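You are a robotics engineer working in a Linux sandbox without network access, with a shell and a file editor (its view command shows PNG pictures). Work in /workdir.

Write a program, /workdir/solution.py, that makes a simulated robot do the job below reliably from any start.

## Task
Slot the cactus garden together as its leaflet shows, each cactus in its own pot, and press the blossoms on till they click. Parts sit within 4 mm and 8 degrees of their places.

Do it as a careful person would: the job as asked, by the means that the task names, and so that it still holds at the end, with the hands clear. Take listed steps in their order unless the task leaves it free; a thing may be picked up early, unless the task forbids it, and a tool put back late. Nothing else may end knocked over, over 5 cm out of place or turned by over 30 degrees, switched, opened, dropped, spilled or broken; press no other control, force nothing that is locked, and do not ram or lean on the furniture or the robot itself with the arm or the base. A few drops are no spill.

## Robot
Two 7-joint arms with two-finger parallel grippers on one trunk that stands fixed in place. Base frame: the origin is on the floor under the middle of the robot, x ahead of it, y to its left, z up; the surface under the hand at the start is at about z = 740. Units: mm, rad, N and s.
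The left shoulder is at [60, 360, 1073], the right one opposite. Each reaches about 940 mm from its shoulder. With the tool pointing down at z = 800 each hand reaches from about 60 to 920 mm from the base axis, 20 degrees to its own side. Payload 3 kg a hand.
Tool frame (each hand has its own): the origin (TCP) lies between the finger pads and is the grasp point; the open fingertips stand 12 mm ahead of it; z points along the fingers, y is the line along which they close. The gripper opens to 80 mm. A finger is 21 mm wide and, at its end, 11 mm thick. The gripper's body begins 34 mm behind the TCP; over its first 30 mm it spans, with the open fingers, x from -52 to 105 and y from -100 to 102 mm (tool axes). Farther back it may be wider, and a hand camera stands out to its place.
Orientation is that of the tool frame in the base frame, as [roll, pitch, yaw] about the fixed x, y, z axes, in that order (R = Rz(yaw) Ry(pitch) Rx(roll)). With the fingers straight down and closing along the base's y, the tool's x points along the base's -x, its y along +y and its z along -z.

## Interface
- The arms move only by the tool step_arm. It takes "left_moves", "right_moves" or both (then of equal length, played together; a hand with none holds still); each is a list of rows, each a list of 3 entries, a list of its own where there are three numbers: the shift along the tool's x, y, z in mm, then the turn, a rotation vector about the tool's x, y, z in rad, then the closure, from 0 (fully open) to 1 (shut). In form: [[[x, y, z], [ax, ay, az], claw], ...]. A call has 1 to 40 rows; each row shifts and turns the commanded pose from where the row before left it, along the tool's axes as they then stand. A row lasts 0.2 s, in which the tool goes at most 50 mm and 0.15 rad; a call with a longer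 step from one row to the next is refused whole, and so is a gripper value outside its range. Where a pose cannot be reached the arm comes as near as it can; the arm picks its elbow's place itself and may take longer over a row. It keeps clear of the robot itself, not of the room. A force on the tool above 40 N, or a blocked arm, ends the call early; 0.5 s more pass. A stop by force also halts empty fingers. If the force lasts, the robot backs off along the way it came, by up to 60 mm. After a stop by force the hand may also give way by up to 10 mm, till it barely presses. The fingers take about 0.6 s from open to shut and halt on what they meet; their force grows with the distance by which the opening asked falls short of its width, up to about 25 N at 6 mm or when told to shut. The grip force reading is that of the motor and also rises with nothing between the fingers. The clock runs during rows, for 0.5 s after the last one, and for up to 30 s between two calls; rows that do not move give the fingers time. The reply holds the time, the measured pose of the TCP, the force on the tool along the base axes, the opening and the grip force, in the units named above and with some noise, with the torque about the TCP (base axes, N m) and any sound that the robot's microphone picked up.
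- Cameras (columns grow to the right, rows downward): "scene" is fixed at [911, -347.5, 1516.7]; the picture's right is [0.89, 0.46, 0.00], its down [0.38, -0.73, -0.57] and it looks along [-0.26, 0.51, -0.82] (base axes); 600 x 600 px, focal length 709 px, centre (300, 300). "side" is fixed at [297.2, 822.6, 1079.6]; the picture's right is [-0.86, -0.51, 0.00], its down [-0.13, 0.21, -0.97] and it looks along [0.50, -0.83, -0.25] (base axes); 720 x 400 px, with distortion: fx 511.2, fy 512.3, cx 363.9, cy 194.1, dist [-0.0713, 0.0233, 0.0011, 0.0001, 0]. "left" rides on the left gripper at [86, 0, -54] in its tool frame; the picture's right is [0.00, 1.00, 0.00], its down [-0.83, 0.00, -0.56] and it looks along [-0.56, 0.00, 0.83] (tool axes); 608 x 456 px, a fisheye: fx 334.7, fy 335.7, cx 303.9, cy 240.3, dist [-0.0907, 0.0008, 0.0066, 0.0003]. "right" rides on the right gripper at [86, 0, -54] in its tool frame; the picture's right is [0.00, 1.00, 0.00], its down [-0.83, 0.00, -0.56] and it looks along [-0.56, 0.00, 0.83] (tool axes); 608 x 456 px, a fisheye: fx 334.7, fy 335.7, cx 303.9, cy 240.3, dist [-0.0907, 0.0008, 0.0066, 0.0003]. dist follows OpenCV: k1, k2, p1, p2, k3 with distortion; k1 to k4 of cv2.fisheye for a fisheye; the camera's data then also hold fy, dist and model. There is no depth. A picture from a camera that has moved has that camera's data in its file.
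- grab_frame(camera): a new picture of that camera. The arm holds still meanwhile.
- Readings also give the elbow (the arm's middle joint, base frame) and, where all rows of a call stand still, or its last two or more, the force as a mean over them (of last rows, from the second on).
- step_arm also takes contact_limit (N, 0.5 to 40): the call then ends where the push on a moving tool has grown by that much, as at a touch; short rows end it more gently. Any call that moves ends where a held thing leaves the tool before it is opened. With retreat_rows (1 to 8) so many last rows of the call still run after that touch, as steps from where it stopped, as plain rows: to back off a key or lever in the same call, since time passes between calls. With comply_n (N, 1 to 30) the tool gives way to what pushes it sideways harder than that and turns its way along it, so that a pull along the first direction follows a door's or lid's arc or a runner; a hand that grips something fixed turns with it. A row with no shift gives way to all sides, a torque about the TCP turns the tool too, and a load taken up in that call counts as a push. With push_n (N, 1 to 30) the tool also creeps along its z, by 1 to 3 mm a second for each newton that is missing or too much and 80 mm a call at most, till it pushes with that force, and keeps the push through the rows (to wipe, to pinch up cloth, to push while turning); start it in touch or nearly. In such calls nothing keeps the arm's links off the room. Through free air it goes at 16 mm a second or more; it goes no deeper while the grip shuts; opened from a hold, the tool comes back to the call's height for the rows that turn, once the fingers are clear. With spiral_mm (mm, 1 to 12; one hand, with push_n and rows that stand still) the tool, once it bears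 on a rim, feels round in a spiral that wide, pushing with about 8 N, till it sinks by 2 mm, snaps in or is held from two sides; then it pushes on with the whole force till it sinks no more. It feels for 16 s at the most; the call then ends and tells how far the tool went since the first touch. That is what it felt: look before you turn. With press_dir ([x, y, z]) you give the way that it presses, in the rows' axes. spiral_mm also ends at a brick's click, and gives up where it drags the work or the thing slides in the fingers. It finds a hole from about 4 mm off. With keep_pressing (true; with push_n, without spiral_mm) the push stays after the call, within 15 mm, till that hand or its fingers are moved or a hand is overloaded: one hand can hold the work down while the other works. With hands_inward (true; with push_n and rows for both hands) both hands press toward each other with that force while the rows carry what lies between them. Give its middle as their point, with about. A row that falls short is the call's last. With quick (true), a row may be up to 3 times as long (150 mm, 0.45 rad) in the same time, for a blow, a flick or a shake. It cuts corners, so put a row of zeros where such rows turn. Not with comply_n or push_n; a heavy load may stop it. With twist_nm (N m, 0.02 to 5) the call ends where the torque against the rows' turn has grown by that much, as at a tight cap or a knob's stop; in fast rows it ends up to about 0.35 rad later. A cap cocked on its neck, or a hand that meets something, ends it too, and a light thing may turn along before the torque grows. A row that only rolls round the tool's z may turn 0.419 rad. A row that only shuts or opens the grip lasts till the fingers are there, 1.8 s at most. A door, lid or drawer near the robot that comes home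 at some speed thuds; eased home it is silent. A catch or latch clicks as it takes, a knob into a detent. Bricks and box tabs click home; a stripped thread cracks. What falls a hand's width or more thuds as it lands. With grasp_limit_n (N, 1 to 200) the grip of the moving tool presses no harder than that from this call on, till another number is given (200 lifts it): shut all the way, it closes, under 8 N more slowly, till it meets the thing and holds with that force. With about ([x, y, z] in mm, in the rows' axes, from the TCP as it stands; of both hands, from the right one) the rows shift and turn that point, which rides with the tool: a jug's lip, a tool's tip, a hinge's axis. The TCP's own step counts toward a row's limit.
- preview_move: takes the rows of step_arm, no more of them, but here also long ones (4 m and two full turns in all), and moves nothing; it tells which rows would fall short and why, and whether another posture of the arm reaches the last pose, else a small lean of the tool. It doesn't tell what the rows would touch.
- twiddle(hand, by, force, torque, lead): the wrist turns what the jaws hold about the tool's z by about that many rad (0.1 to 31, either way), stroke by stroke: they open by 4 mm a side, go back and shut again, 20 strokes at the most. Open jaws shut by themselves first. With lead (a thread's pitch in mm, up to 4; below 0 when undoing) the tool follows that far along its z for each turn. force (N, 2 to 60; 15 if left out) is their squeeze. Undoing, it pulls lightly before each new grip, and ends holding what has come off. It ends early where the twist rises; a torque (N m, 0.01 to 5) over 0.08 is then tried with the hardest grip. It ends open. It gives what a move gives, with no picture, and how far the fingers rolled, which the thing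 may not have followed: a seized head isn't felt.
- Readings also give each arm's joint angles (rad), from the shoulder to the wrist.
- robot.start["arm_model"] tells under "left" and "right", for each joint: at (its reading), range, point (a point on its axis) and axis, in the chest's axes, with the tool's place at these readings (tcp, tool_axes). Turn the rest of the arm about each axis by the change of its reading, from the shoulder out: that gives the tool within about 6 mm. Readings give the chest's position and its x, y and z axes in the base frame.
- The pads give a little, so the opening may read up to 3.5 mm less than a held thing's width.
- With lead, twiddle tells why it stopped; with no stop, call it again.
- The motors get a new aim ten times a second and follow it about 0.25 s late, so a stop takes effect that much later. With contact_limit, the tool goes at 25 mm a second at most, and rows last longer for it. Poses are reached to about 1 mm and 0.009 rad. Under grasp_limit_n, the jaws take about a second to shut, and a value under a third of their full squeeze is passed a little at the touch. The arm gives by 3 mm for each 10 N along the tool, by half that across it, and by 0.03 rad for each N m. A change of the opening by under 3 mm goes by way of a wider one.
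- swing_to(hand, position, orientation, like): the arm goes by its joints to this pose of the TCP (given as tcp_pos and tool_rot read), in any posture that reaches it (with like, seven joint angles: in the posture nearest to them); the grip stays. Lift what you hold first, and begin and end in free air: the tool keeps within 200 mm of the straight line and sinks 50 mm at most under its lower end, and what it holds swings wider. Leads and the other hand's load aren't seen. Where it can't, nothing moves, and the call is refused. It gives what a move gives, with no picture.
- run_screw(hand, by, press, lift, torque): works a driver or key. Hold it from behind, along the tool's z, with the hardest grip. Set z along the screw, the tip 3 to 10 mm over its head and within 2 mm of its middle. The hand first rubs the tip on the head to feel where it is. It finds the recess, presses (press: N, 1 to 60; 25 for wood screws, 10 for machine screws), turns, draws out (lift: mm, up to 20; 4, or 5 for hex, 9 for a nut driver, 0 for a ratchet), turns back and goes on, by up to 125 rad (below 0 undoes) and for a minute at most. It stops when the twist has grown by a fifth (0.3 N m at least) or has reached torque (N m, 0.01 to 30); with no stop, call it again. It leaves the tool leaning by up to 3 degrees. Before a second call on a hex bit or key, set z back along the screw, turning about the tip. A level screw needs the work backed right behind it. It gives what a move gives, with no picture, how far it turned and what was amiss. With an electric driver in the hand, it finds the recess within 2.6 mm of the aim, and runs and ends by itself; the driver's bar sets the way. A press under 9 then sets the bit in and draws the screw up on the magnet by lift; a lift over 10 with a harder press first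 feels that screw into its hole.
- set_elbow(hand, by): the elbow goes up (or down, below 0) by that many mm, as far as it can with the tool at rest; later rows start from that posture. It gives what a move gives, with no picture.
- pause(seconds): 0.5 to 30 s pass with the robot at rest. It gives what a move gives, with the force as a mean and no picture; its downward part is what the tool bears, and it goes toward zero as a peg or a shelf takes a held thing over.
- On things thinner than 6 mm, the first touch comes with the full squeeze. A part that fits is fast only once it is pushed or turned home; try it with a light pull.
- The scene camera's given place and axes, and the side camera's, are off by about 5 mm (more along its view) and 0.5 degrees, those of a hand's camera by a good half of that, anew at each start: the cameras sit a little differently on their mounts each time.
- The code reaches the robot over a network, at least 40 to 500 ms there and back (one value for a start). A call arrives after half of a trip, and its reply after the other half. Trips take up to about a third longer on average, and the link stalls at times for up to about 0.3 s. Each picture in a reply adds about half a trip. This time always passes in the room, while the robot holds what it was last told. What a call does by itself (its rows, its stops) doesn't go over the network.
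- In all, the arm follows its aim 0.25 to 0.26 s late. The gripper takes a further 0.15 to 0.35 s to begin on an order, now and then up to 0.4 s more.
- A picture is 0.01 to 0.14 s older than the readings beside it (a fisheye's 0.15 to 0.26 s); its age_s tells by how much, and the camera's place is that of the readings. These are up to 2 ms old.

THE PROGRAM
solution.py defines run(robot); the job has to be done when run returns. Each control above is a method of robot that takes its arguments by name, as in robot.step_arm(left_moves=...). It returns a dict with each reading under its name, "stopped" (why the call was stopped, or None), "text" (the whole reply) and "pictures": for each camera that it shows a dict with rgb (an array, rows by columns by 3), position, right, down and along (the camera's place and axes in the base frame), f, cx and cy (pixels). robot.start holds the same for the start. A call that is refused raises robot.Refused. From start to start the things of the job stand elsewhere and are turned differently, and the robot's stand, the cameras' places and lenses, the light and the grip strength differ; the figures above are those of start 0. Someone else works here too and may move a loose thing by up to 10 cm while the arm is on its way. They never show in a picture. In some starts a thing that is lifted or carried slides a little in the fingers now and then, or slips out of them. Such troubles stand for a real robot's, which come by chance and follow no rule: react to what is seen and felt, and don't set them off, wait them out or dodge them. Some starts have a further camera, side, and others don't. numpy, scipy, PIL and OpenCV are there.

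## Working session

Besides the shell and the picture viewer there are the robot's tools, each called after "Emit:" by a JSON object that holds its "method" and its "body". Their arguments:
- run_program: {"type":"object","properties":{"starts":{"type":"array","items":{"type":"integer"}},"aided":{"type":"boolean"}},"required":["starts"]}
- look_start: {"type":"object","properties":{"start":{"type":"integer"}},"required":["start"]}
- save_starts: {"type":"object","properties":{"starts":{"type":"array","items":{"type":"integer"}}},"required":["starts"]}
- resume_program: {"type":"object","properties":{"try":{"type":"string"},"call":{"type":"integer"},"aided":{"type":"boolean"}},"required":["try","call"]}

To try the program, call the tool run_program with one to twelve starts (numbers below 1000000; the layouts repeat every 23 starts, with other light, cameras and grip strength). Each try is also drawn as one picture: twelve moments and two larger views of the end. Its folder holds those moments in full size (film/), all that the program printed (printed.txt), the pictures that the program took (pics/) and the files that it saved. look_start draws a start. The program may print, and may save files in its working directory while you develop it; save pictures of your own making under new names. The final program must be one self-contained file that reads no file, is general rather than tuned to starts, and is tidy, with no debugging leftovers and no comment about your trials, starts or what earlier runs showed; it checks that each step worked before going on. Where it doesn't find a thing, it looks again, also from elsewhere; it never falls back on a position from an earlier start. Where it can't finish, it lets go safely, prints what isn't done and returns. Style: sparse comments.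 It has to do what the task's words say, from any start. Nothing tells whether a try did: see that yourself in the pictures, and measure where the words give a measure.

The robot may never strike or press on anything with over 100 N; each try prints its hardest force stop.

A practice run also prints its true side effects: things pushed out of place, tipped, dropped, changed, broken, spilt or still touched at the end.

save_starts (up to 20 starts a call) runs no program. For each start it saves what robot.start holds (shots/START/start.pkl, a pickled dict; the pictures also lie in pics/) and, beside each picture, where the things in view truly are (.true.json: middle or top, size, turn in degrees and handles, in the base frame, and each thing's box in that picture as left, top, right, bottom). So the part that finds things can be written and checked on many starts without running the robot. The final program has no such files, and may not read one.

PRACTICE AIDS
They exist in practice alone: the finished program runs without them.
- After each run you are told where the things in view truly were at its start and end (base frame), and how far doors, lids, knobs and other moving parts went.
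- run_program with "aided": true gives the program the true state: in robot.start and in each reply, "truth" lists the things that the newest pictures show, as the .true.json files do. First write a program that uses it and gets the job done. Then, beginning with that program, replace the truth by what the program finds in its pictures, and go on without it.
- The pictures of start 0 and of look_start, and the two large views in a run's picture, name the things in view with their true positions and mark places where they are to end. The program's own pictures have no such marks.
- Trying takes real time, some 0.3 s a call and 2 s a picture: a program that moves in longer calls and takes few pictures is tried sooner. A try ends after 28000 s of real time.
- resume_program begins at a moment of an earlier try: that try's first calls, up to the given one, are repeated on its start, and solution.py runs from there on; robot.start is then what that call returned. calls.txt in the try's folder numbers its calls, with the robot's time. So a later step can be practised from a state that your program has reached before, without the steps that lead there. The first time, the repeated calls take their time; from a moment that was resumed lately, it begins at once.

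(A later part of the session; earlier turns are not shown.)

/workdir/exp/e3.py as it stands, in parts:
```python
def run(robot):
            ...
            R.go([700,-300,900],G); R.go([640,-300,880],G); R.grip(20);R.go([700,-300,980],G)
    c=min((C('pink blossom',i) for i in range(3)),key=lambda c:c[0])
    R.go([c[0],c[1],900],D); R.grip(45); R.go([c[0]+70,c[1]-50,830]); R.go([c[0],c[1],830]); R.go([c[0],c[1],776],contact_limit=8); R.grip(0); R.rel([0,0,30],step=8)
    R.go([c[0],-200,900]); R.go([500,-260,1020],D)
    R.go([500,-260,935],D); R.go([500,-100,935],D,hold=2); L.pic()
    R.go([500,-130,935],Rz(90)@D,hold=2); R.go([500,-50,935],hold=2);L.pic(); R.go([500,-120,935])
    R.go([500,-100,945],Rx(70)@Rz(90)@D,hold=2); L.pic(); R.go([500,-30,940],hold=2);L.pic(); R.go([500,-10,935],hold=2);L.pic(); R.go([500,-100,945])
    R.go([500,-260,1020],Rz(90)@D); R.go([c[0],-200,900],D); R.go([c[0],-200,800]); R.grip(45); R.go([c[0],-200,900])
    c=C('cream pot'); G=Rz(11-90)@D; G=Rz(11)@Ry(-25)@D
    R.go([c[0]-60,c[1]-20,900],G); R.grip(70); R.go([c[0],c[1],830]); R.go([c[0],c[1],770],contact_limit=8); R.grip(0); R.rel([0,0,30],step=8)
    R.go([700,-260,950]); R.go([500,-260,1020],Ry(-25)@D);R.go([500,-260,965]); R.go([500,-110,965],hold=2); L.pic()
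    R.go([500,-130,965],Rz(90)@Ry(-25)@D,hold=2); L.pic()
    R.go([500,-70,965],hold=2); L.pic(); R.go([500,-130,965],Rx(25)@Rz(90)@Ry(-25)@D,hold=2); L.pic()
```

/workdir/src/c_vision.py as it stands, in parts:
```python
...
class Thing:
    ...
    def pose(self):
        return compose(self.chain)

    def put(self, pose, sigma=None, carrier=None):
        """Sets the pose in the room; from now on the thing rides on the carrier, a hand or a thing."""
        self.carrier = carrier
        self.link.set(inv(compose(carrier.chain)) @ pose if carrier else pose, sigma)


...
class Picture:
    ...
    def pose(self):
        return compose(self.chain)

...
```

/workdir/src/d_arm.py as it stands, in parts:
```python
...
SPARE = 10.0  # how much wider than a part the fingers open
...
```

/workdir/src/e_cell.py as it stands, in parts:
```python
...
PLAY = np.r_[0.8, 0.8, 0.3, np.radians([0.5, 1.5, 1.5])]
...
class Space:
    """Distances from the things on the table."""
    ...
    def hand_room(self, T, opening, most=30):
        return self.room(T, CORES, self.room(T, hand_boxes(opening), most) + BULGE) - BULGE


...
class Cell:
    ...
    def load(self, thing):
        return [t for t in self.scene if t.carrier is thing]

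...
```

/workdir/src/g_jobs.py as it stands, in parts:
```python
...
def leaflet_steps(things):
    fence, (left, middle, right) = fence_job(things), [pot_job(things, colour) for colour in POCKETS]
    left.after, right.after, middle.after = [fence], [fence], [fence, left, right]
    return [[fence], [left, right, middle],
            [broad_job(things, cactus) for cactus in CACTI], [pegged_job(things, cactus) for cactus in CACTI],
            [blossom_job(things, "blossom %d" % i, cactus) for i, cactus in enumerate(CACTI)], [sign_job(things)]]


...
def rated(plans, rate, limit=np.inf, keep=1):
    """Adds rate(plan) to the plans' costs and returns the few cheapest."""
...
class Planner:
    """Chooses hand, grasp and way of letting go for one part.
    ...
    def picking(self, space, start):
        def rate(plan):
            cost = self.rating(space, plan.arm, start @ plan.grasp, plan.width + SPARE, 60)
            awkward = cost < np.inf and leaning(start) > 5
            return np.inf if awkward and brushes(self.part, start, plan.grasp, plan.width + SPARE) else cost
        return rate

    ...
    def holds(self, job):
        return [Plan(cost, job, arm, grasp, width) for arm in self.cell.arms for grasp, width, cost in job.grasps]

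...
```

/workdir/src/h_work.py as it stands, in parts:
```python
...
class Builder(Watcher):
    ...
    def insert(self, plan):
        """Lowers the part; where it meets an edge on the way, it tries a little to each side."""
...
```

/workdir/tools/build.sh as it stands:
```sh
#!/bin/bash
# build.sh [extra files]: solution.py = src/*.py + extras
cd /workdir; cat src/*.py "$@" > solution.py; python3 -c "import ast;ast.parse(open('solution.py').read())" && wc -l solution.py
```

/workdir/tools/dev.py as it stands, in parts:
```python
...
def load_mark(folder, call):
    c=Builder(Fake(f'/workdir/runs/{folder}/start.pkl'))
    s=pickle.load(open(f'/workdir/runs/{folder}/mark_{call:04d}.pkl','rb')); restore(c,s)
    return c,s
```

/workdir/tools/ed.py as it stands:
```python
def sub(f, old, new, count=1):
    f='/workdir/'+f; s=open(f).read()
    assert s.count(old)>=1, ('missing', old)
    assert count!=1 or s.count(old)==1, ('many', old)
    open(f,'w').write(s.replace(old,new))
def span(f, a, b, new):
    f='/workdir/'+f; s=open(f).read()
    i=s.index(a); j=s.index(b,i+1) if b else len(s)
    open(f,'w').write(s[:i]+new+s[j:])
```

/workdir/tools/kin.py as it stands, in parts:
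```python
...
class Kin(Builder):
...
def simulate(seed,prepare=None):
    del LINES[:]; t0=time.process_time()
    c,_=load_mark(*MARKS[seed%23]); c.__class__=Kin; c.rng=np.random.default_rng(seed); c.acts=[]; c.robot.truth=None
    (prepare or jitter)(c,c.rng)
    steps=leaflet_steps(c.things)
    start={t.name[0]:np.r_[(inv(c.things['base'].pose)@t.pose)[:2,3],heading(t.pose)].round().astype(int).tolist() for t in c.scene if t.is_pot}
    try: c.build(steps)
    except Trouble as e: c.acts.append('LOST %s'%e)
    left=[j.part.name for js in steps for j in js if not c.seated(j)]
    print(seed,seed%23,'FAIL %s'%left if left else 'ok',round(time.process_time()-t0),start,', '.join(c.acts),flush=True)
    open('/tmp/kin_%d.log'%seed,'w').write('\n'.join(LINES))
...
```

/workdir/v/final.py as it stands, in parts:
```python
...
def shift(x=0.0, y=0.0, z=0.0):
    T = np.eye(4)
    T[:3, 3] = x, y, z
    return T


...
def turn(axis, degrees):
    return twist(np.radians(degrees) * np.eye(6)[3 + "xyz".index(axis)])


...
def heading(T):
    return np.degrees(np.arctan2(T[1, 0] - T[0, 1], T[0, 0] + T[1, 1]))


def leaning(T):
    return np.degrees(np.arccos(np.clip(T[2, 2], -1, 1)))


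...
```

```bash
cd /workdir && export OMP_NUM_THREADS=1 OPENBLAS_NUM_THREADS=1 && cat > /tmp/t3.py <<'E'
exec(open('/workdir/tools/dev.py').read())
import os; os.chdir('/tmp')
for call in (30,481):
    c,s=load_mark('036_start40',call)
    print([(n,t.pose[:3,3].round(1),round(leaning(t.pose),1),t.carrier and t.carrier.name,t.strayed) for n,t in c.things.items() if 'blossom' in n or 'rack' in n])
steps=leaflet_steps(c.things)
job=steps[4][2]; P=Planner(c,job)
print(len(P.finals), len(rated(P.holds(job),P.picking(P.now,job.part.pose),keep=40)), c.load(job.part))
print(max(P.now.hand_room(job.part.pose@g,w+SPARE) for g,w,_ in job.grasps), c.things['pegged rack'].pose[2,3], c.table)
E
python3 /tmp/t3.py; grep -n "def blossom_shape" -A22 src/b_shapes.py
```

```text
[('pegged rack', array([ 675.5, -166.4,  739.9]), np.float64(0.2), None, False), ('broad rack', array([708.5, 289.5, 739.9]), np.float64(0.1), None, False), ('blossom 0', array([ 653.2, -124.7,  761.6]), np.float64(0.1), 'pegged rack', False), ('blossom 1', array([ 613.6, -161.8,  761.5]), np.float64(0.1), 'pegged rack', False), ('blossom 2', array([ 647.5, -204.2,  761.4]), np.float64(0.0), 'pegged rack', False)]
[('pegged rack', array([ 675.7, -164.9,  740.7]), np.float64(0.1), None, False), ('broad rack', array([707.8, 289.5, 740.4]), np.float64(0.1), None, False), ('blossom 0', array([706.7, 173.5, 845.4]), np.float64(1.3), 'pegged round', False), ('blossom 1', array([705.5,  85.9, 872.2]), np.float64(0.5), 'pegged tall', False), ('blossom 2', array([ 648.2, -203.1,  762.2]), np.float64(0.1), 'pegged rack', False)]
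80 0 []
-1.2234315872192383 740.6870370376299 739.9990468849362
179:def blossom_shape(close=False):
180-    """From afar the petals' outline shows best, from close by their upper rim."""
181-    s = Shape([[(-9, -9, 0), (9, 9, 14)], [(-11, -12.5, 6), (11, 12.5, 13)]],
182-              1.5, "pink", [np.eye(4), turn("y", 90), turn("x", 180)], 30)
183-    a = np.radians(np.arange(0, 360, 10))
184-    ring = np.c_[np.sin(-a), np.cos(a), 0 * a]
185-    petals = ring * (10.3 + 2.4 * np.abs(np.cos(3 * a)))[:, None]
186-    s.rim(ring * (10.4 + 1.25 * np.cos(6 * a))[:, None] + 14.5 * Z if close else petals + 13 * Z, Z, "pink", "pink")
187-    eye = ring[::2] * 4 + (13.7 if close else 14) * Z
188-    for p, q in zip(eye, np.roll(eye, -1, 0)):
189-        s.line(p, q, Z, Z, ("yellow", "pink"))
190-    tips = petals[np.cos(6 * a) > 0]
191-    tiers, below = [0.58 * tips, 0.92 * tips + 5 * Z, tips + 13 * Z], np.tile(-Z, (len(tips), 1))
192-    for low, high in zip(tiers, tiers[1:]):
193-        walls = unit(np.cross(np.roll(low, -1, 0) - low, high - low))
194-        for i in range(len(tips)):
195-            s.line(low[i], high[i], walls[i - 1], walls[i], ("pink", "pink"), True)
196-            s.line(low[i], low[i - 1], below[i - 1], walls[i - 1], ("pink", "pink"), True)
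197-            s.paint(0.45 * (low + high)[i:i + 1], walls[i], "pink", 0.05)
198-        below = walls
199-    s.paint(ring[::4] * 7.5 + 13 * Z, Z, "pink")
200-    s.paint(ring[::9] * 2 + 14 * Z, Z, "yellow", 0.3)
201-    s.paint(ring[::4] * 21 + 13 * Z, Z, "pink", -0.6)
```

```bash
cd /workdir && export OMP_NUM_THREADS=1 OPENBLAS_NUM_THREADS=1 && cat >> /tmp/t3.py <<'E'
g,w,_=max(job.grasps,key=lambda g:P.now.hand_room(job.part.pose@g[0],g[1]+SPARE))
for n,t in c.things.items():
    r=Space([t],-np.inf).hand_room(job.part.pose@g,w+SPARE)
    if r<25: print(n,r,t.pose[:3,3],heading(t.pose))
E
python3 /tmp/t3.py | tail -5; grep -n "def neighbour_shape" -A10 src/b_shapes.py; head -3 runs/036_start40/log.txt | cut -c1-200; cat /tmp/kinA.txt /tmp/kinB.txt
```

```text
80 0 []
-1.2234315872192383 740.6870370376299 739.9990468849362
other kit -1.2234315872192383 [ 850.99 -504.8   739.99] -0.20631781755193573
pegged rack 0.5575867295265198 [ 675.71 -164.93  740.69] 176.6583654883399
blossom 2 4.901580810546875 [ 648.24 -203.12  762.22] 57.016018989695
214:def neighbour_shape():
215-    """Room to be left for the other kit, before its own leaflet."""
216-    return Shape([[(-270, -320, 0), (0, 320, 14)], [(-260, -295, 0), (-135, 295, 48)],
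217-                  [(-250, -150, 0), (0, 130, 190)]], 7.0)
218-
219-
220-BODY = np.array([[(-32, -103, -105), (32, 103, -33)], [(-40, -40, -270), (40, 40, -105)],
221-                 [(-53, -19, -85), (-30, 19, -45)], [(70, -22, -84), (110, 22, -48)],
222-                 [(30, -12, -98), (78, 12, -49)]], float)
223-BULGE, CORES = 54.0, np.array([[(0, -51, -87), (0, 51, -87)], [(0, 0, -270), (0, 0, -87)]], float)
224-FINGER = np.array([[(-10.5, 0, back), (10.5, thick, front)]
leaflet [855.28 158.13 744.  ] 0.02 [ 855.55 -517.87  744.  ] 0.23 [0.63, 0.48]
leaflet [853.4  162.2  743.99] -0.21 [ 850.99 -504.8   743.99] 0.24 [0.76, 0.64]
find pegged paddle [0.38, 0.16] [ 725.36 -170.05  743.6 ]
17 17 FAIL ['blossom 2', 'sign'] 207 {'b': [102, -68, -177], 'o': [106, 99, 2], 'c': [102, -158, -170]} slide b, slide o, stop o, f in(4), b in(6), o in(1), c in(2)
19 19 ok 171 {'b': [129, -219, 110], 'o': [100, 118, -168], 'c': [107, 5, 13]} stop b, stop c, slide o, f in(0), b in(7), c in(7), o in(1)
21 21 ok 134 {'b': [103, -121, -1], 'o': [98, 94, 4], 'c': [98, -41, 8]} stop b, stop c, slide o, f in(0), b in(7), c in(2), o in(1)
18 18 ok 251 {'b': [96, -89, 8], 'o': [95, 74, 6], 'c': [96, -4, -180]} slide b, slide c, stop c, slide o, f in(0), b in(39), c in(8), o in(0)
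```

```bash
cd /workdir && grep -n "def neighbour_shape" -A5 runs/036_start40/solution.py; grep -n "def find_leaflets" -A28 runs/036_start40/solution.py; cat tools/resurvey.py; for d in runs/0[23]*; do [ -f $d/log.txt ] && grep -q "^leaflet" $d/log.txt && echo "$(( ${d##*start} % 23 )) ${d#runs/} $(grep '^leaflet' $d/log.txt | tail -1)"; done | sort -n | cut -c1-130
```

```text
289:def neighbour_shape():
290-    """Room to be left for the other kit, before its own leaflet."""
291-    return Shape([[(-270, -320, 0), (0, 320, 14)], [(-260, -295, 0), (-135, 295, 48)],
292-                  [(-250, -150, 0), (0, 130, 190)]], 7.0)
293-
294-
1230:    def find_leaflets(self, pictures, board):
1231-        """The garden's leaflet stands behind the base, in a row with another kit's and close to the wall."""
1232-        along, up, lean = spaced(-200, 200, 16), spaced(20, 130, 8), turn("y", -60)
1233-        edges = [np.vstack([lattice([d], along, [0]), lattice(up, [d - 210, 210 - d], [0])]) for d in (4, -5)]
1234-
1235-        def best(centre, angles, backs, sides, neighbours=(0,), count=None):
1236-            places = np.array([centre @ turn("z", a) @ shift(x, y) for a, x, y in lattice(angles, backs, sides)])
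1237-            scores = sum(brighter(pictures, edges[0][:count], edges[1][:count], places @ shift(y=y) @ lean)
1238-                         for y in neighbours)
1239-            return scores.max(), places[scores.argmax()]
1240-
1241-        own = shift(*board.pose[:2, 3], self.table + 4) @ turn("z", heading(board.pose))
1242-        own = best(own, spaced(-8, 8, 0.7), spaced(110, 190, 2), [0], count=len(along))[1]
1243-        own = best(own, [0], [0], spaced(-200, 200, 3))[1]
1244-        rows = {y: best(own, spaced(-3, 3, 0.3), spaced(-6, 6, 2), (-3, 0, 3), (0, y)) for y in (-640, 640)}
1245-        side = max(rows, key=lambda y: rows[y][0])
1246-        own = rows[side][1]
1247-        score, other = best(own, [0], [0], side + spaced(-60, 60, 3))
1248-        log("leaflet", own[:3, 3], heading(own), other[:3, 3], score, [round(float(r[0]), 2) for r in rows.values()])
1249-        self.wall = own @ shift(195)
1250-        self.things["leaflet"] = Thing("leaflet", leaflet_shape(), own @ lean)
1251-        self.things["other leaflet"] = Thing("leaflet", leaflet_shape(), other @ lean)
1252-        self.things["other kit"] = Thing("other kit", neighbour_shape(), raised(other, -4))
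1253-        if score < 0.15:
1254-            del self.things["other leaflet"], self.things["other kit"]
1255-
1256-    def survey(self):
1257-        """Finds the base and the parts, and begins anew if the base is moved meanwhile."""
1258-        from_above = [self.picture(a, self.robot.start["pictures"][a.side]) for a in self.arms]
exec(open('/workdir/tools/dev.py').read())
def log(*a):
    if VERBOSE: print(*[round(float(x), 2) if isinstance(x, (float, np.floating)) else x for x in a])
VERBOSE=False
def raw_survey(run):
    call=min(int(f[-8:-4]) for f in glob.glob(f'/workdir/runs/{run}/fit_*.pkl'))
    c=Builder(Fake(f'/workdir/runs/{run}/start.pkl')); s=pickle.load(open(f'/workdir/runs/{run}/fit_{call:04d}.pkl','rb'))
    board,c.above=c.find_board()
    pics=[Picture(p['data'],[Link(p['hand'][1],p['hand'][2]),c.arms[p['arm']].mount],c.arms[p['arm']].white,p['hands']) for p in s['pics']]
    return c,board,pics
0 030_start23 leaflet [846.83 136.05 743.26] 0.43 [ 851.6  -503.93  743.26] 0.56 [1.28, 0.76]
1 020_start1 leaflet [851.1   33.79 744.89] -0.47 0.53
1 024_start1 leaflet [ 854.82 -605.34  744.61] 0.35 0.41
1 025_start1 leaflet [846.8   35.48 744.98] 0.33 [ 850.51 -604.51  744.98] 0.58 [1.15, 0.66]
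1 030_start24 leaflet [847.1   35.88 744.06] 0.07 [ 847.82 -601.12  744.06] 0.56 [1.13, 0.63]
2 020_start2 leaflet [ 856.7  -659.44  744.7 ] 0.12 0.33
2 024_start2 leaflet [ 856.77 -656.63  743.98] 0.13 0.32
2 025_start2 leaflet [851.15  -9.34 743.91] -0.26 [ 848.26 -655.34  743.91] 0.55 [1.22, 0.78]
2 029_start2 leaflet [851.05  -9.41 743.57] -0.2 [ 848.81 -652.41  743.57] 0.54 [1.23, 0.78]
2 031_start25 leaflet [851.15  -8.54 743.55] -0.34 [ 847.34 -651.53  743.55] 0.49 [1.16, 0.74]
2 032_start25 leaflet [851.41  -8.48 744.69] -0.31 [ 847.94 -648.47  744.69] 0.48 [1.16, 0.75]
3 028_start3 leaflet [846.72  84.46 743.74] 0.15 [ 848.43 -552.54  743.74] 0.46 [1.03, 0.63]
3 030_start26 leaflet [846.62  84.74 743.74] 0.24 [ 849.31 -555.25  743.74] 0.58 [1.07, 0.57]
4 028_start4 leaflet [848.86 -14.87 744.41] -0.2 [ 846.59 -651.87  744.41] 0.59 [1.21, 0.7]
4 031_start27 leaflet [849.14 -13.41 744.44] -0.23 [ 846.53 -650.4   744.44] 0.64 [1.23, 0.69]
4 032_start27 leaflet [847.1  -13.25 744.6 ] 0.19 [ 849.18 -653.25  744.6 ] 0.63 [1.24, 0.69]
4 033_start27 leaflet [849.08 -13.31 744.34] -0.2 [ 846.8  -653.31  744.34] 0.64 [1.24, 0.69]
4 034_start27 leaflet [848.95 -13.24 744.64] -0.14 [ 847.38 -653.24  744.64] 0.64 [1.25, 0.7]
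4 035_start27 leaflet [849.07 -14.5  744.03] -0.03 [ 848.75 -654.5   744.03] 0.63 [1.25, 0.69]
5 020_start5 leaflet [ 855.37 -605.15  744.33] 0.39 0.38
5 024_start5 leaflet [ 855.35 -605.4   744.43] 0.39 0.38
5 025_start5 leaflet [846.98  35.75 744.42] 0.27 [ 850.02 -601.24  744.42] 0.59 [1.29, 0.79]
5 030_start28 leaflet [846.73  35.76 744.74] 0.34 [ 850.55 -604.22  744.74] 0.58 [1.29, 0.78]
6 028_start6 leaflet [846.96 134.73 745.83] 0.32 [ 850.57 -505.26  745.83] 0.57 [1.23, 0.72]
6 031_start29 leaflet [848.7  134.82 744.46] 0.09 [ 849.65 -502.18  744.46] 0.55 [1.14, 0.7]
6 032_start29 leaflet [848.83 134.81 744.37] 0.11 [ 850.02 -502.19  744.37] 0.56 [1.16, 0.7]
7 030_start30 leaflet [846.34 -14.93 744.15] 0.33 [ 849.98 -654.92  744.15] 0.59 [1.25, 0.71]
7 039_start53 leaflet [846.37 -13.54 744.3 ] 0.4 [ 850.89 -655.52  744.3 ] [0.52, 0.08]
8 028_start8 leaflet [850.23  -8.91 743.92] -0.29 [ 846.95 -651.9   743.92] 0.46 [1.01, 0.64]
8 031_start31 leaflet [850.34  -8.65 743.93] -0.2 [ 848.1  -651.65  743.93] 0.53 [1.08, 0.67]
8 032_start31 leaflet [850.07  -8.57 744.35] -0.33 [ 846.41 -651.56  744.35] 0.52 [1.09, 0.67]
8 033_start31 leaflet [848.16  -8.56 744.13] 0.07 [ 848.92 -654.56  744.13] 0.54 [1.09, 0.67]
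8 034_start31 leaflet [848.27  -8.9  743.75] 0.03 [ 848.64 -654.9   743.75] 0.55 [1.1, 0.68]
9 028_start9 leaflet [848.24 -13.8  743.93] 0.09 [ 849.2  -653.8   743.93] 0.56 [1.24, 0.69]
9 029_start9 leaflet [848.24 -13.86 743.96] 0.08 [ 849.08 -653.86  743.96] 0.57 [1.24, 0.69]
10 020_start10 leaflet [1120.2  -569.85  744.  ] 44.33 0.38
10 024_start10 leaflet [1125.61 -569.05  745.05] 44.51 0.57
10 025_start10 leaflet [ 680.98 -119.63  744.91] 45.19 [1134.99 -570.71  744.91] 0.58 [1.3, 0.84]
10 031_start33 leaflet [ 677.61 -119.    745.39] 45.15 [1131.36 -570.35  745.39] 0.58 [1.32, 0.8]
10 032_start33 leaflet [ 678.34 -119.69  743.89] 45.3 [1133.24 -569.87  743.89] 0.6 [1.34, 0.8]
10 038_start102 leaflet [ 677.56 -119.01  744.04] 45.12 [1130.35 -569.91  744.04] [0.57, 0.11]
10 039_start56 leaflet [ 677.4  -118.97  745.04] 45.19 [1132.86 -571.43  745.04] [0.59, 0.13]
11 028_start11 leaflet [846.14 -12.48 744.6 ] -0.08 [ 845.24 -649.48  744.6 ] 0.53 [1.24, 0.75]
11 031_start34 leaflet [845.88 -13.76 744.25] 0.39 [ 850.2  -653.75  744.25] 0.56 [1.28, 0.79]
11 032_start34 leaflet [847.61 -15.29 743.71] 0.26 [ 850.55 -652.28  743.71] 0.58 [1.3, 0.79]
12 035_start35 leaflet [848.82  89.53 743.99] 0.33 [ 852.82 -604.46  743.99] 0.55 [0.81, 0.63]
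12 038_start104 leaflet [846.69  86.72 744.05] 0.34 [ 850.72 -603.26  744.05] [0.5, 0.09]
12 039_start58 leaflet [848.48  89.67 744.29] -0.02 [ 848.27 -603.33  744.29] [0.57, 0.1]
13 029_start13 leaflet [849.48  35.96 744.21] -0.0 [ 849.45 -604.04  744.21] 0.57 [1.16, 0.69]
13 035_start36 leaflet [847.39  34.52 743.65] 0.12 [ 848.71 -602.47  743.65] 0.57 [1.18, 0.69]
13 038_start105 leaflet [847.52  34.41 744.16] 0.33 [ 851.22 -604.58  744.16] [0.46, 0.08]
14 030_start37 leaflet [847.96  86.09 744.87] -0.04 [ 847.52 -550.91  744.87] 0.58 [1.18, 0.67]
15 030_start38 leaflet [848.11 -14.98 743.77] 0.09 [ 849.06 -654.98  743.77] 0.45 [0.96, 0.56]
15 039_start61 leaflet [848.36 -14.65 744.29] 0.11 [ 849.58 -653.65  744.29] [0.5, 0.09]
16 020_start16 leaflet [ 843.07 -599.31  744.04] -0.61 0.4
16 024_start16 leaflet [ 843.45 -599.43  743.67] -0.58 0.41
16 025_start16 leaflet [849.67  35.95 743.93] -0.0 [ 849.62 -601.05  743.93] 0.55 [1.09, 0.65]
16 035_start39 leaflet [848.37  34.26 743.57] -0.03 [ 848.   -602.74  743.57] 0.53 [1.11, 0.68]
16 036_start39 leaflet [848.35  34.27 744.23] -0.03 [ 847.97 -602.73  744.23] 0.55 [1.15, 0.67]
17 029_start17 leaflet [853.99 159.23 743.97] -0.49 [ 848.22 -513.74  743.97] 0.21 [0.7, 0.64]
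17 035_start40 leaflet [851.42 162.53 744.66] 0.19 [ 853.59 -504.47  744.66] 0.24 [0.76, 0.64]
17 036_start40 leaflet [853.4  162.2  743.99] -0.21 [ 850.99 -504.8   743.99] 0.24 [0.76, 0.64]
18 029_start18 leaflet [848.15 -12.43 744.5 ] 0.0 [ 848.19 -652.43  744.5 ] 0.58 [1.12, 0.63]
18 035_start41 leaflet [850.61 -11.99 744.35] 0.01 [ 850.71 -651.99  744.35] 0.6 [1.09, 0.54]
18 036_start41 leaflet [850.56 -12.12 743.66] -0.05 [ 850.04 -652.12  743.66] 0.61 [1.1, 0.55]
19 020_start19 leaflet [849.65  85.26 744.08] -0.04 0.56
19 035_start42 leaflet [847.43  85.14 744.15] 0.19 [ 849.6  -554.85  744.15] 0.53 [1.15, 0.67]
19 036_start42 leaflet [847.49  84.8  744.4 ] 0.16 [ 849.28 -555.2   744.4 ] 0.52 [1.12, 0.66]
20 029_start20 leaflet [847.18 -16.41 744.63] 0.41 [ 851.73 -656.4   744.63] 0.52 [1.15, 0.69]
20 035_start43 leaflet [850.03 -16.18 744.77] 0.01 [ 850.16 -653.18  744.77] 0.53 [1.11, 0.67]
20 036_start43 leaflet [847.82 -12.88 744.7 ] 0.06 [ 848.46 -652.88  744.7 ] 0.54 [1.15, 0.68]
21 030_start44 leaflet [846.7   86.69 744.08] 0.09 [ 847.73 -550.31  744.08] 0.52 [1.03, 0.59]
22 024_start22 leaflet [832.92 454.82 744.25] 2.38 0.11
22 025_start22 leaflet [845.66 -16.02 743.8 ] 0.53 [ 851.56 -655.99  743.8 ] 0.54 [1.21, 0.73]
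22 036_start45 leaflet [847.61 -16.09 744.6 ] 0.18 [ 849.65 -656.09  744.6 ] 0.5 [1.13, 0.73]
```

```bash
cd /workdir && python3 - <<'E'
import sys; sys.path.insert(0,'tools')
from ed import *
sub('tools/kin.py',"    (prepare or jitter)(c,c.rng)\n","    if seed%23==17:\n        for n in ('other leaflet','other kit'): c.things[n].put(shift(y=-50)@c.things[n].pose)\n    (prepare or jitter)(c,c.rng)\n")
E
sleep 570; cat /tmp/kinA.txt /tmp/kinB.txt | cut -c1-260
```

```text
17 17 FAIL ['blossom 2', 'sign'] 207 {'b': [102, -68, -177], 'o': [106, 99, 2], 'c': [102, -158, -170]} slide b, slide o, stop o, f in(4), b in(6), o in(1), c in(2)
19 19 ok 171 {'b': [129, -219, 110], 'o': [100, 118, -168], 'c': [107, 5, 13]} stop b, stop c, slide o, f in(0), b in(7), c in(7), o in(1)
21 21 ok 134 {'b': [103, -121, -1], 'o': [98, 94, 4], 'c': [98, -41, 8]} stop b, stop c, slide o, f in(0), b in(7), c in(2), o in(1)
23 0 ok 147 {'b': [104, -53, 10], 'o': [102, 101, -13], 'c': [137, -274, 99]} stop b, slide c, f in(0), b in(2), c in(9), o in(1)
25 2 ok 118 {'b': [106, -157, 7], 'o': [108, 62, 16], 'c': [100, -26, -177]} stop c, stop o, f in(1), b in(11), c in(2), o in(3)
27 4 ok 192 {'b': [99, -52, 0], 'o': [108, 136, -6], 'c': [91, 15, -176]} slide b, slide c, stop c, slide o, f in(0), b in(1), c in(1), o in(0)
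29 6 ok 128 {'b': [103, -98, 5], 'o': [102, 133, -3], 'c': [91, 39, -166]} stop b, stop c, f in(0), b in(3), c in(7), o in(1)
18 18 ok 251 {'b': [96, -89, 8], 'o': [95, 74, 6], 'c': [96, -4, -180]} slide b, slide c, stop c, slide o, f in(0), b in(39), c in(8), o in(0)
20 20 ok 312 {'b': [98, -149, -3], 'o': [178, 225, -95], 'c': [98, -74, -13]} slide b, stop c, f in(1), b in(8), c in(2), ASIDE broad tall, slide o, stop o, o in(1)
22 22 ok 152 {'b': [112, -76, 178], 'o': [135, 261, -153], 'c': [100, 4, 179]} slide b, stop c, stop o, f in(0), b in(7), c in(5), o in(3)
24 1 ok 150 {'b': [95, -137, -1], 'o': [99, 96, -2], 'c': [108, -14, 0]} stop c, slide o, f in(0), c in(7), o in(0), b in(3)
26 3 ok 133 {'b': [87, -43, 5], 'o': [102, 106, 3], 'c': [104, 22, 176]} stop b, slide c, f in(4), b in(2), c in(0), o in(0)
```

```bash
sleep 575
```

```text
(no output)
```

```bash
sleep 575
```

```text
(no output)
```

```bash
sleep 575; cat /tmp/kinA.txt /tmp/kinB.txt | cut -c1-260
```

```text
17 17 FAIL ['blossom 2', 'sign'] 207 {'b': [102, -68, -177], 'o': [106, 99, 2], 'c': [102, -158, -170]} slide b, slide o, stop o, f in(4), b in(6), o in(1), c in(2)
19 19 ok 171 {'b': [129, -219, 110], 'o': [100, 118, -168], 'c': [107, 5, 13]} stop b, stop c, slide o, f in(0), b in(7), c in(7), o in(1)
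21 21 ok 134 {'b': [103, -121, -1], 'o': [98, 94, 4], 'c': [98, -41, 8]} stop b, stop c, slide o, f in(0), b in(7), c in(2), o in(1)
23 0 ok 147 {'b': [104, -53, 10], 'o': [102, 101, -13], 'c': [137, -274, 99]} stop b, slide c, f in(0), b in(2), c in(9), o in(1)
25 2 ok 118 {'b': [106, -157, 7], 'o': [108, 62, 16], 'c': [100, -26, -177]} stop c, stop o, f in(1), b in(11), c in(2), o in(3)
27 4 ok 192 {'b': [99, -52, 0], 'o': [108, 136, -6], 'c': [91, 15, -176]} slide b, slide c, stop c, slide o, f in(0), b in(1), c in(1), o in(0)
29 6 ok 128 {'b': [103, -98, 5], 'o': [102, 133, -3], 'c': [91, 39, -166]} stop b, stop c, f in(0), b in(3), c in(7), o in(1)
31 8 ok 197 {'b': [96, -94, 6], 'o': [85, 134, -3], 'c': [94, -1, -178]} stop b, stop c, slide o, slide o, f in(0), b in(2), c in(2), o in(0)
33 10 ok 137 {'b': [123, -251, 63], 'o': [223, 276, 170], 'c': [86, 44, -136]} stop b, f in(0), b in(2), c in(9), o in(2)
35 12 ok 154 {'b': [122, -184, -23], 'o': [103, 86, 164], 'c': [105, -12, 3]} slide b, stop c, slide o, f in(0), b in(1), c in(9), o in(2)
37 14 ok 125 {'b': [139, -239, -111], 'o': [94, 111, -177], 'c': [101, 8, -180]} stop b, stop c, f in(0), b in(2), c in(3), o in(0)
39 16 ok 212 {'b': [95, -114, 175], 'o': [92, 44, -167], 'c': [100, -32, -178]} stop c, slide o, stop b, f in(0), b in(8), c in(3), o in(1)
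41 18 ok 130 {'b': [93, -108, 6], 'o': [97, 70, -3], 'c': [101, 4, 176]} slide b, slide c, stop c, stop o, f in(0), b in(9), c in(2), o in(2)
43 20 ok 196 {'b': [101, -132, -2], 'o': [148, 223, -93], 'c': [99, -63, -11]} slide b, stop c, f in(1), b in(8), c in(2), ASIDE broad tall, stop o, o in(4)
45 22 ok 151 {'b': [112, -85, 176], 'o': [140, 254, -162], 'c': [103, -11, 175]} slide b, stop c, slide o, slide o, f in(0), b in(6), c in(3), o in(2)
47 1 ok 144 {'b': [97, -82, 1], 'o': [100, 99, -4], 'c': [108, 13, 9]} stop b, stop c, slide o, f in(0), b in(2), c in(2), o in(1)
49 3 ok 123 {'b': [106, -108, 3], 'o': [93, 103, 0], 'c': [102, 13, 180]} stop b, stop c, f in(0), b in(2), c in(1), o in(0)
51 5 ok 141 {'b': [93, -67, 178], 'o': [180, 260, 133], 'c': [107, 28, -1]} stop b, stop c, f in(0), slide o, o in(1), b in(2), c in(3)
18 18 ok 251 {'b': [96, -89, 8], 'o': [95, 74, 6], 'c': [96, -4, -180]} slide b, slide c, stop c, slide o, f in(0), b in(39), c in(8), o in(0)
20 20 ok 312 {'b': [98, -149, -3], 'o': [178, 225, -95], 'c': [98, -74, -13]} slide b, stop c, f in(1), b in(8), c in(2), ASIDE broad tall, slide o, stop o, o in(1)
22 22 ok 152 {'b': [112, -76, 178], 'o': [135, 261, -153], 'c': [100, 4, 179]} slide b, stop c, stop o, f in(0), b in(7), c in(5), o in(3)
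24 1 ok 150 {'b': [95, -137, -1], 'o': [99, 96, -2], 'c': [108, -14, 0]} stop c, slide o, f in(0), c in(7), o in(0), b in(3)
26 3 ok 133 {'b': [87, -43, 5], 'o': [102, 106, 3], 'c': [104, 22, 176]} stop b, slide c, f in(4), b in(2), c in(0), o in(0)
28 5 ok 156 {'b': [95, -111, -178], 'o': [182, 279, 130], 'c': [104, -9, 2]} stop b, slide c, f in(0), o in(1), b in(3), c in(1)
30 7 ok 349 {'b': [100, -91, 2], 'o': [179, 258, 165], 'c': [99, -6, 2]} slide c, stop c, f in(1), b in(4), c in(26), ASIDE broad tall, slide o, o in(2)
32 9 ok 126 {'b': [106, -73, -7], 'o': [96, 79, -6], 'c': [99, 6, 177]} stop c, stop o, f in(0), c in(1), o in(2), b in(1)
34 11 ok 204 {'b': [86, -223, 86], 'o': [155, 271, -38], 'c': [108, 5, -179]} stop b, slide c, slide c, stop o, f in(0), b in(7), c in(7), o in(3)
36 13 ok 227 {'b': [74, -231, 6], 'o': [106, 106, -176], 'c': [99, -53, 21]} slide b, stop c, slide o, f in(0), b in(10), c in(7), o in(1)
38 15 ok 95 {'b': [92, -107, 1], 'o': [104, 60, 178], 'c': [98, -33, -2]} stop b, stop c, f in(0), b in(2), c in(2), o in(0)
40 17 FAIL ['blossom 2', 'sign'] 162 {'b': [102, -78, -176], 'o': [84, 34, -8], 'c': [101, -169, -170]} slide b, stop b, slide c, slide o, f in(0), b in(9), c in(1), o in(1)
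42 19 ok 225 {'b': [131, -230, 106], 'o': [102, 120, -177], 'c': [100, 7, 11]} slide b, stop c, slide o, f in(1), b in(9), c in(9), o in(1)
44 21 ok 152 {'b': [105, -120, 2], 'o': [101, 48, 6], 'c': [100, -13, 4]} stop b, slide c, stop c, f in(0), b in(8), c in(3), o in(1)
```

```bash
cd /workdir && pkill -f kin.py; export OMP_NUM_THREADS=1 OPENBLAS_NUM_THREADS=1 && cat > /tmp/t4.py <<'E'
__name__='x'
exec(open('/workdir/tools/kin.py').read())
mode=sys.argv[1]
def prepare(c,rng):
    def put(n,x,y,a): c.things[n].put(shift(x,y,c.table)@turn('z',a))
    put('blue pot',798,62,-3); put('cream pot',834,-112,8); put('orange pot',800,int(sys.argv[2]),-3)
    if mode=='b':
        st=leaflet_steps(c.things)
        for j in st[0]+st[1][1:]: j.part.put(j.host.pose@j.seat,PLAY,j.host)
_install=Kin.install
def install(s,job,early=False):
    if early: job.slides=0
    else: _install(s,job)
Kin.install=install
simulate(17+23*int(sys.argv[2]),prepare)
E
(python3 /tmp/t4.py a 130; python3 /tmp/t4.py a 134) > /tmp/a.txt 2>&1 & (python3 /tmp/t4.py b 131;python3 /tmp/t4.py a 138) > /tmp/b.txt 2>&1; wait; cat /tmp/a.txt /tmp/b.txt
```

```text
3007 17 ok 96 {'b': [93, -23, -3], 'o': [95, 45, -3], 'c': [129, -197, 8]} f in(1), slide b, b in(9), c in(1), o in(1)
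3099 17 ok 105 {'b': [93, -23, -3], 'o': [95, 49, -3], 'c': [129, -197, 8]} f in(0), slide b, b in(10), c in(1), o in(1)
3030 17 ok 124 {'b': [93, -23, -3], 'o': [0, 0, 0], 'c': [0, -88, 0]} ASIDE broad round, slide b, b in(6)
3191 17 ok 92 {'b': [93, -23, -3], 'o': [95, 53, -3], 'c': [129, -197, 8]} f in(0), b in(9), c in(1), o in(1)
```

```bash
cd /workdir && cat > exp/e10.py <<'E'
_order = easiest_order
def easiest_order(cell, jobs):
    if jobs and jobs[0].stops:
        return sorted(jobs, key=lambda j: ('cream', 'orange', 'blue').index(j.part.name.split()[0]))
    return _order(cell, jobs)
E
tools/build.sh exp/dbg.py exp/e6.py exp/e10.py; export OMP_NUM_THREADS=1 OPENBLAS_NUM_THREADS=1; (nice python3 tools/kin.py 63 86 $(seq 53 62) $(seq 64 85) > /tmp/kinC.txt 2>&1 &)
```

```text
2609 solution.py
```

Emit:
{"method": "run_program", "body": {"starts": [132,155], "aided": true}}

```text
start 132: the program ran to its end; ended at 1700 s after 674 calls; force stops 0; side effects: none; picture: runs/043_start132/film.png
truly, at the start (base frame, mm): garden base middle [705.0, 85.0, 748.0], turned -90.0 degrees; picket fence middle [607.0, 47.0, 780.0], turned -91.0 degrees; yellow sign middle [618.0, 283.0, 768.0], turned -86.0 degrees; blue pot middle [811.0, 15.0, 756.0], turned -93.0 degrees; broad round cactus half middle [668.0, 286.0, 789.0], turned -86.0 degrees; pegged round cactus half middle [729.0, -128.0, 793.0], turned -4.0 degrees; orange pot middle [809.0, 181.0, 756.0], turned -93.0 degrees; broad tall cactus half middle [798.0, 296.0, 801.0], turned -86.0 degrees; pegged tall cactus half middle [723.0, -210.0, 806.0], turned -4.0 degrees; cream pot middle [806.0, -64.0, 756.0], turned -82.0 degrees; broad paddle cactus half middle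 [733.0, 291.0, 793.0], turned -86.0 degrees; pegged paddle cactus half middle [726.0, -170.0, 796.0], turned -4.0 degrees; pink blossom middle [654.0, -125.0, 769.0], turned -4.0 degrees; pink blossom middle [648.0, -205.0, 769.0], turned -4.0 degrees; pink blossom middle [614.0, -162.0, 769.0], turned -4.0 degrees; slotted block middle [708.0, 289.0, 751.0], turned -86.0 degrees
truly, at the end (base frame, mm): garden base middle [705.0, 85.0, 748.0], turned -90.0 degrees; picket fence middle [749.0, 85.0, 780.0], turned -90.0 degrees; yellow sign middle [661.0, 84.0, 762.0], turned -90.0 degrees; blue pot middle [705.0, 172.0, 766.0], turned -90.0 degrees; broad round cactus half middle [705.0, 172.0, 801.0], turned -90.0 degrees; pegged round cactus half middle [705.0, 172.0, 805.0], turned -180.0 degrees; orange pot middle [704.0, 84.0, 766.0], turned -90.0 degrees; broad tall cactus half middle [704.0, 84.0, 813.0], turned -90.0 degrees; pegged tall cactus half middle [704.0, 84.0, 818.0], turned -180.0 degrees; cream pot middle [705.0, -3.0, 766.0], turned -90.0 degrees; broad paddle cactus half middle [704.0, -3.0, 805.0], turned -90.0 degrees; pegged paddle cactus half middle [704.0, -2.0, 808.0], turned -180.0 degrees; pink blossom middle [705.0, 172.0, 853.0], turned 0.0 degrees; pink blossom middle [704.0, 84.0, 879.0], turned -119.0 degrees; pink blossom middle [704.0, -2.0, 859.0], turned 2.0 degrees; steel roller middle [655.0, -360.0, 761.0], turned -90.0 degrees
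Trying again: the fingers missed the top of the cream pot
Trying again: the cream pot seems to have been moved
Trying again: the sign is not to be seen in its place
The cactus garden is complete.
calls 674 rss 316 cpu 718

start 155: the program ran to its end; ended at 1545 s after 620 calls; force stops 0; side effects: none; picture: runs/043_start155/film.png
truly, at the start (base frame, mm): garden base middle [705.0, 85.0, 748.0], turned -90.0 degrees; picket fence middle [607.0, 47.0, 780.0], turned -91.0 degrees; yellow sign middle [618.0, 283.0, 768.0], turned -86.0 degrees; blue pot middle [811.0, 15.0, 756.0], turned -93.0 degrees; broad round cactus half middle [668.0, 286.0, 789.0], turned -86.0 degrees; pegged round cactus half middle [729.0, -128.0, 793.0], turned -4.0 degrees; orange pot middle [809.0, 181.0, 756.0], turned -93.0 degrees; broad tall cactus half middle [798.0, 296.0, 801.0], turned -86.0 degrees; pegged tall cactus half middle [723.0, -210.0, 806.0], turned -4.0 degrees; cream pot middle [806.0, -64.0, 756.0], turned -82.0 degrees; broad paddle cactus half middle [733.0, 291.0, 793.0], turned -86.0 degrees; pegged paddle cactus half middle [726.0, -170.0, 796.0], turned -4.0 degrees; pink blossom middle [654.0, -125.0, 769.0], turned -4.0 degrees; pink blossom middle [648.0, -205.0, 769.0], turned -4.0 degrees; pink blossom middle [614.0, -162.0, 769.0], turned -4.0 degrees; black roller middle [665.0, -294.0, 761.0], turned -90.0 degrees
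truly, at the end (base frame, mm): garden base middle [705.0, 86.0, 748.0], turned -90.0 degrees; picket fence middle [750.0, 86.0, 780.0], turned -90.0 degrees; yellow sign middle [661.0, 85.0, 762.0], turned -90.0 degrees; blue pot middle [705.0, 174.0, 766.0], turned -90.0 degrees; broad round cactus half middle [705.0, 175.0, 801.0], turned -90.0 degrees; pegged round cactus half middle [705.0, 175.0, 805.0], turned -180.0 degrees; orange pot middle [705.0, 86.0, 766.0], turned -89.0 degrees; broad tall cactus half middle [705.0, 86.0, 813.0], turned -89.0 degrees; pegged tall cactus half middle [704.0, 86.0, 818.0], turned -179.0 degrees; cream pot middle [706.0, -3.0, 766.0], turned 90.0 degrees; broad paddle cactus half middle [706.0, -3.0, 805.0], turned -90.0 degrees; pegged paddle cactus half middle [706.0, -3.0, 808.0], turned -180.0 degrees; pink blossom middle [705.0, 175.0, 853.0], turned -1.0 degrees; pink blossom middle [706.0, -3.0, 859.0], turned 1.0 degrees; pink blossom middle [704.0, 86.0, 879.0], turned 1.0 degrees; steel roller middle [655.0, -360.0, 761.0], turned -90.0 degrees
The cactus garden is complete.
calls 620 rss 306 cpu 651
```

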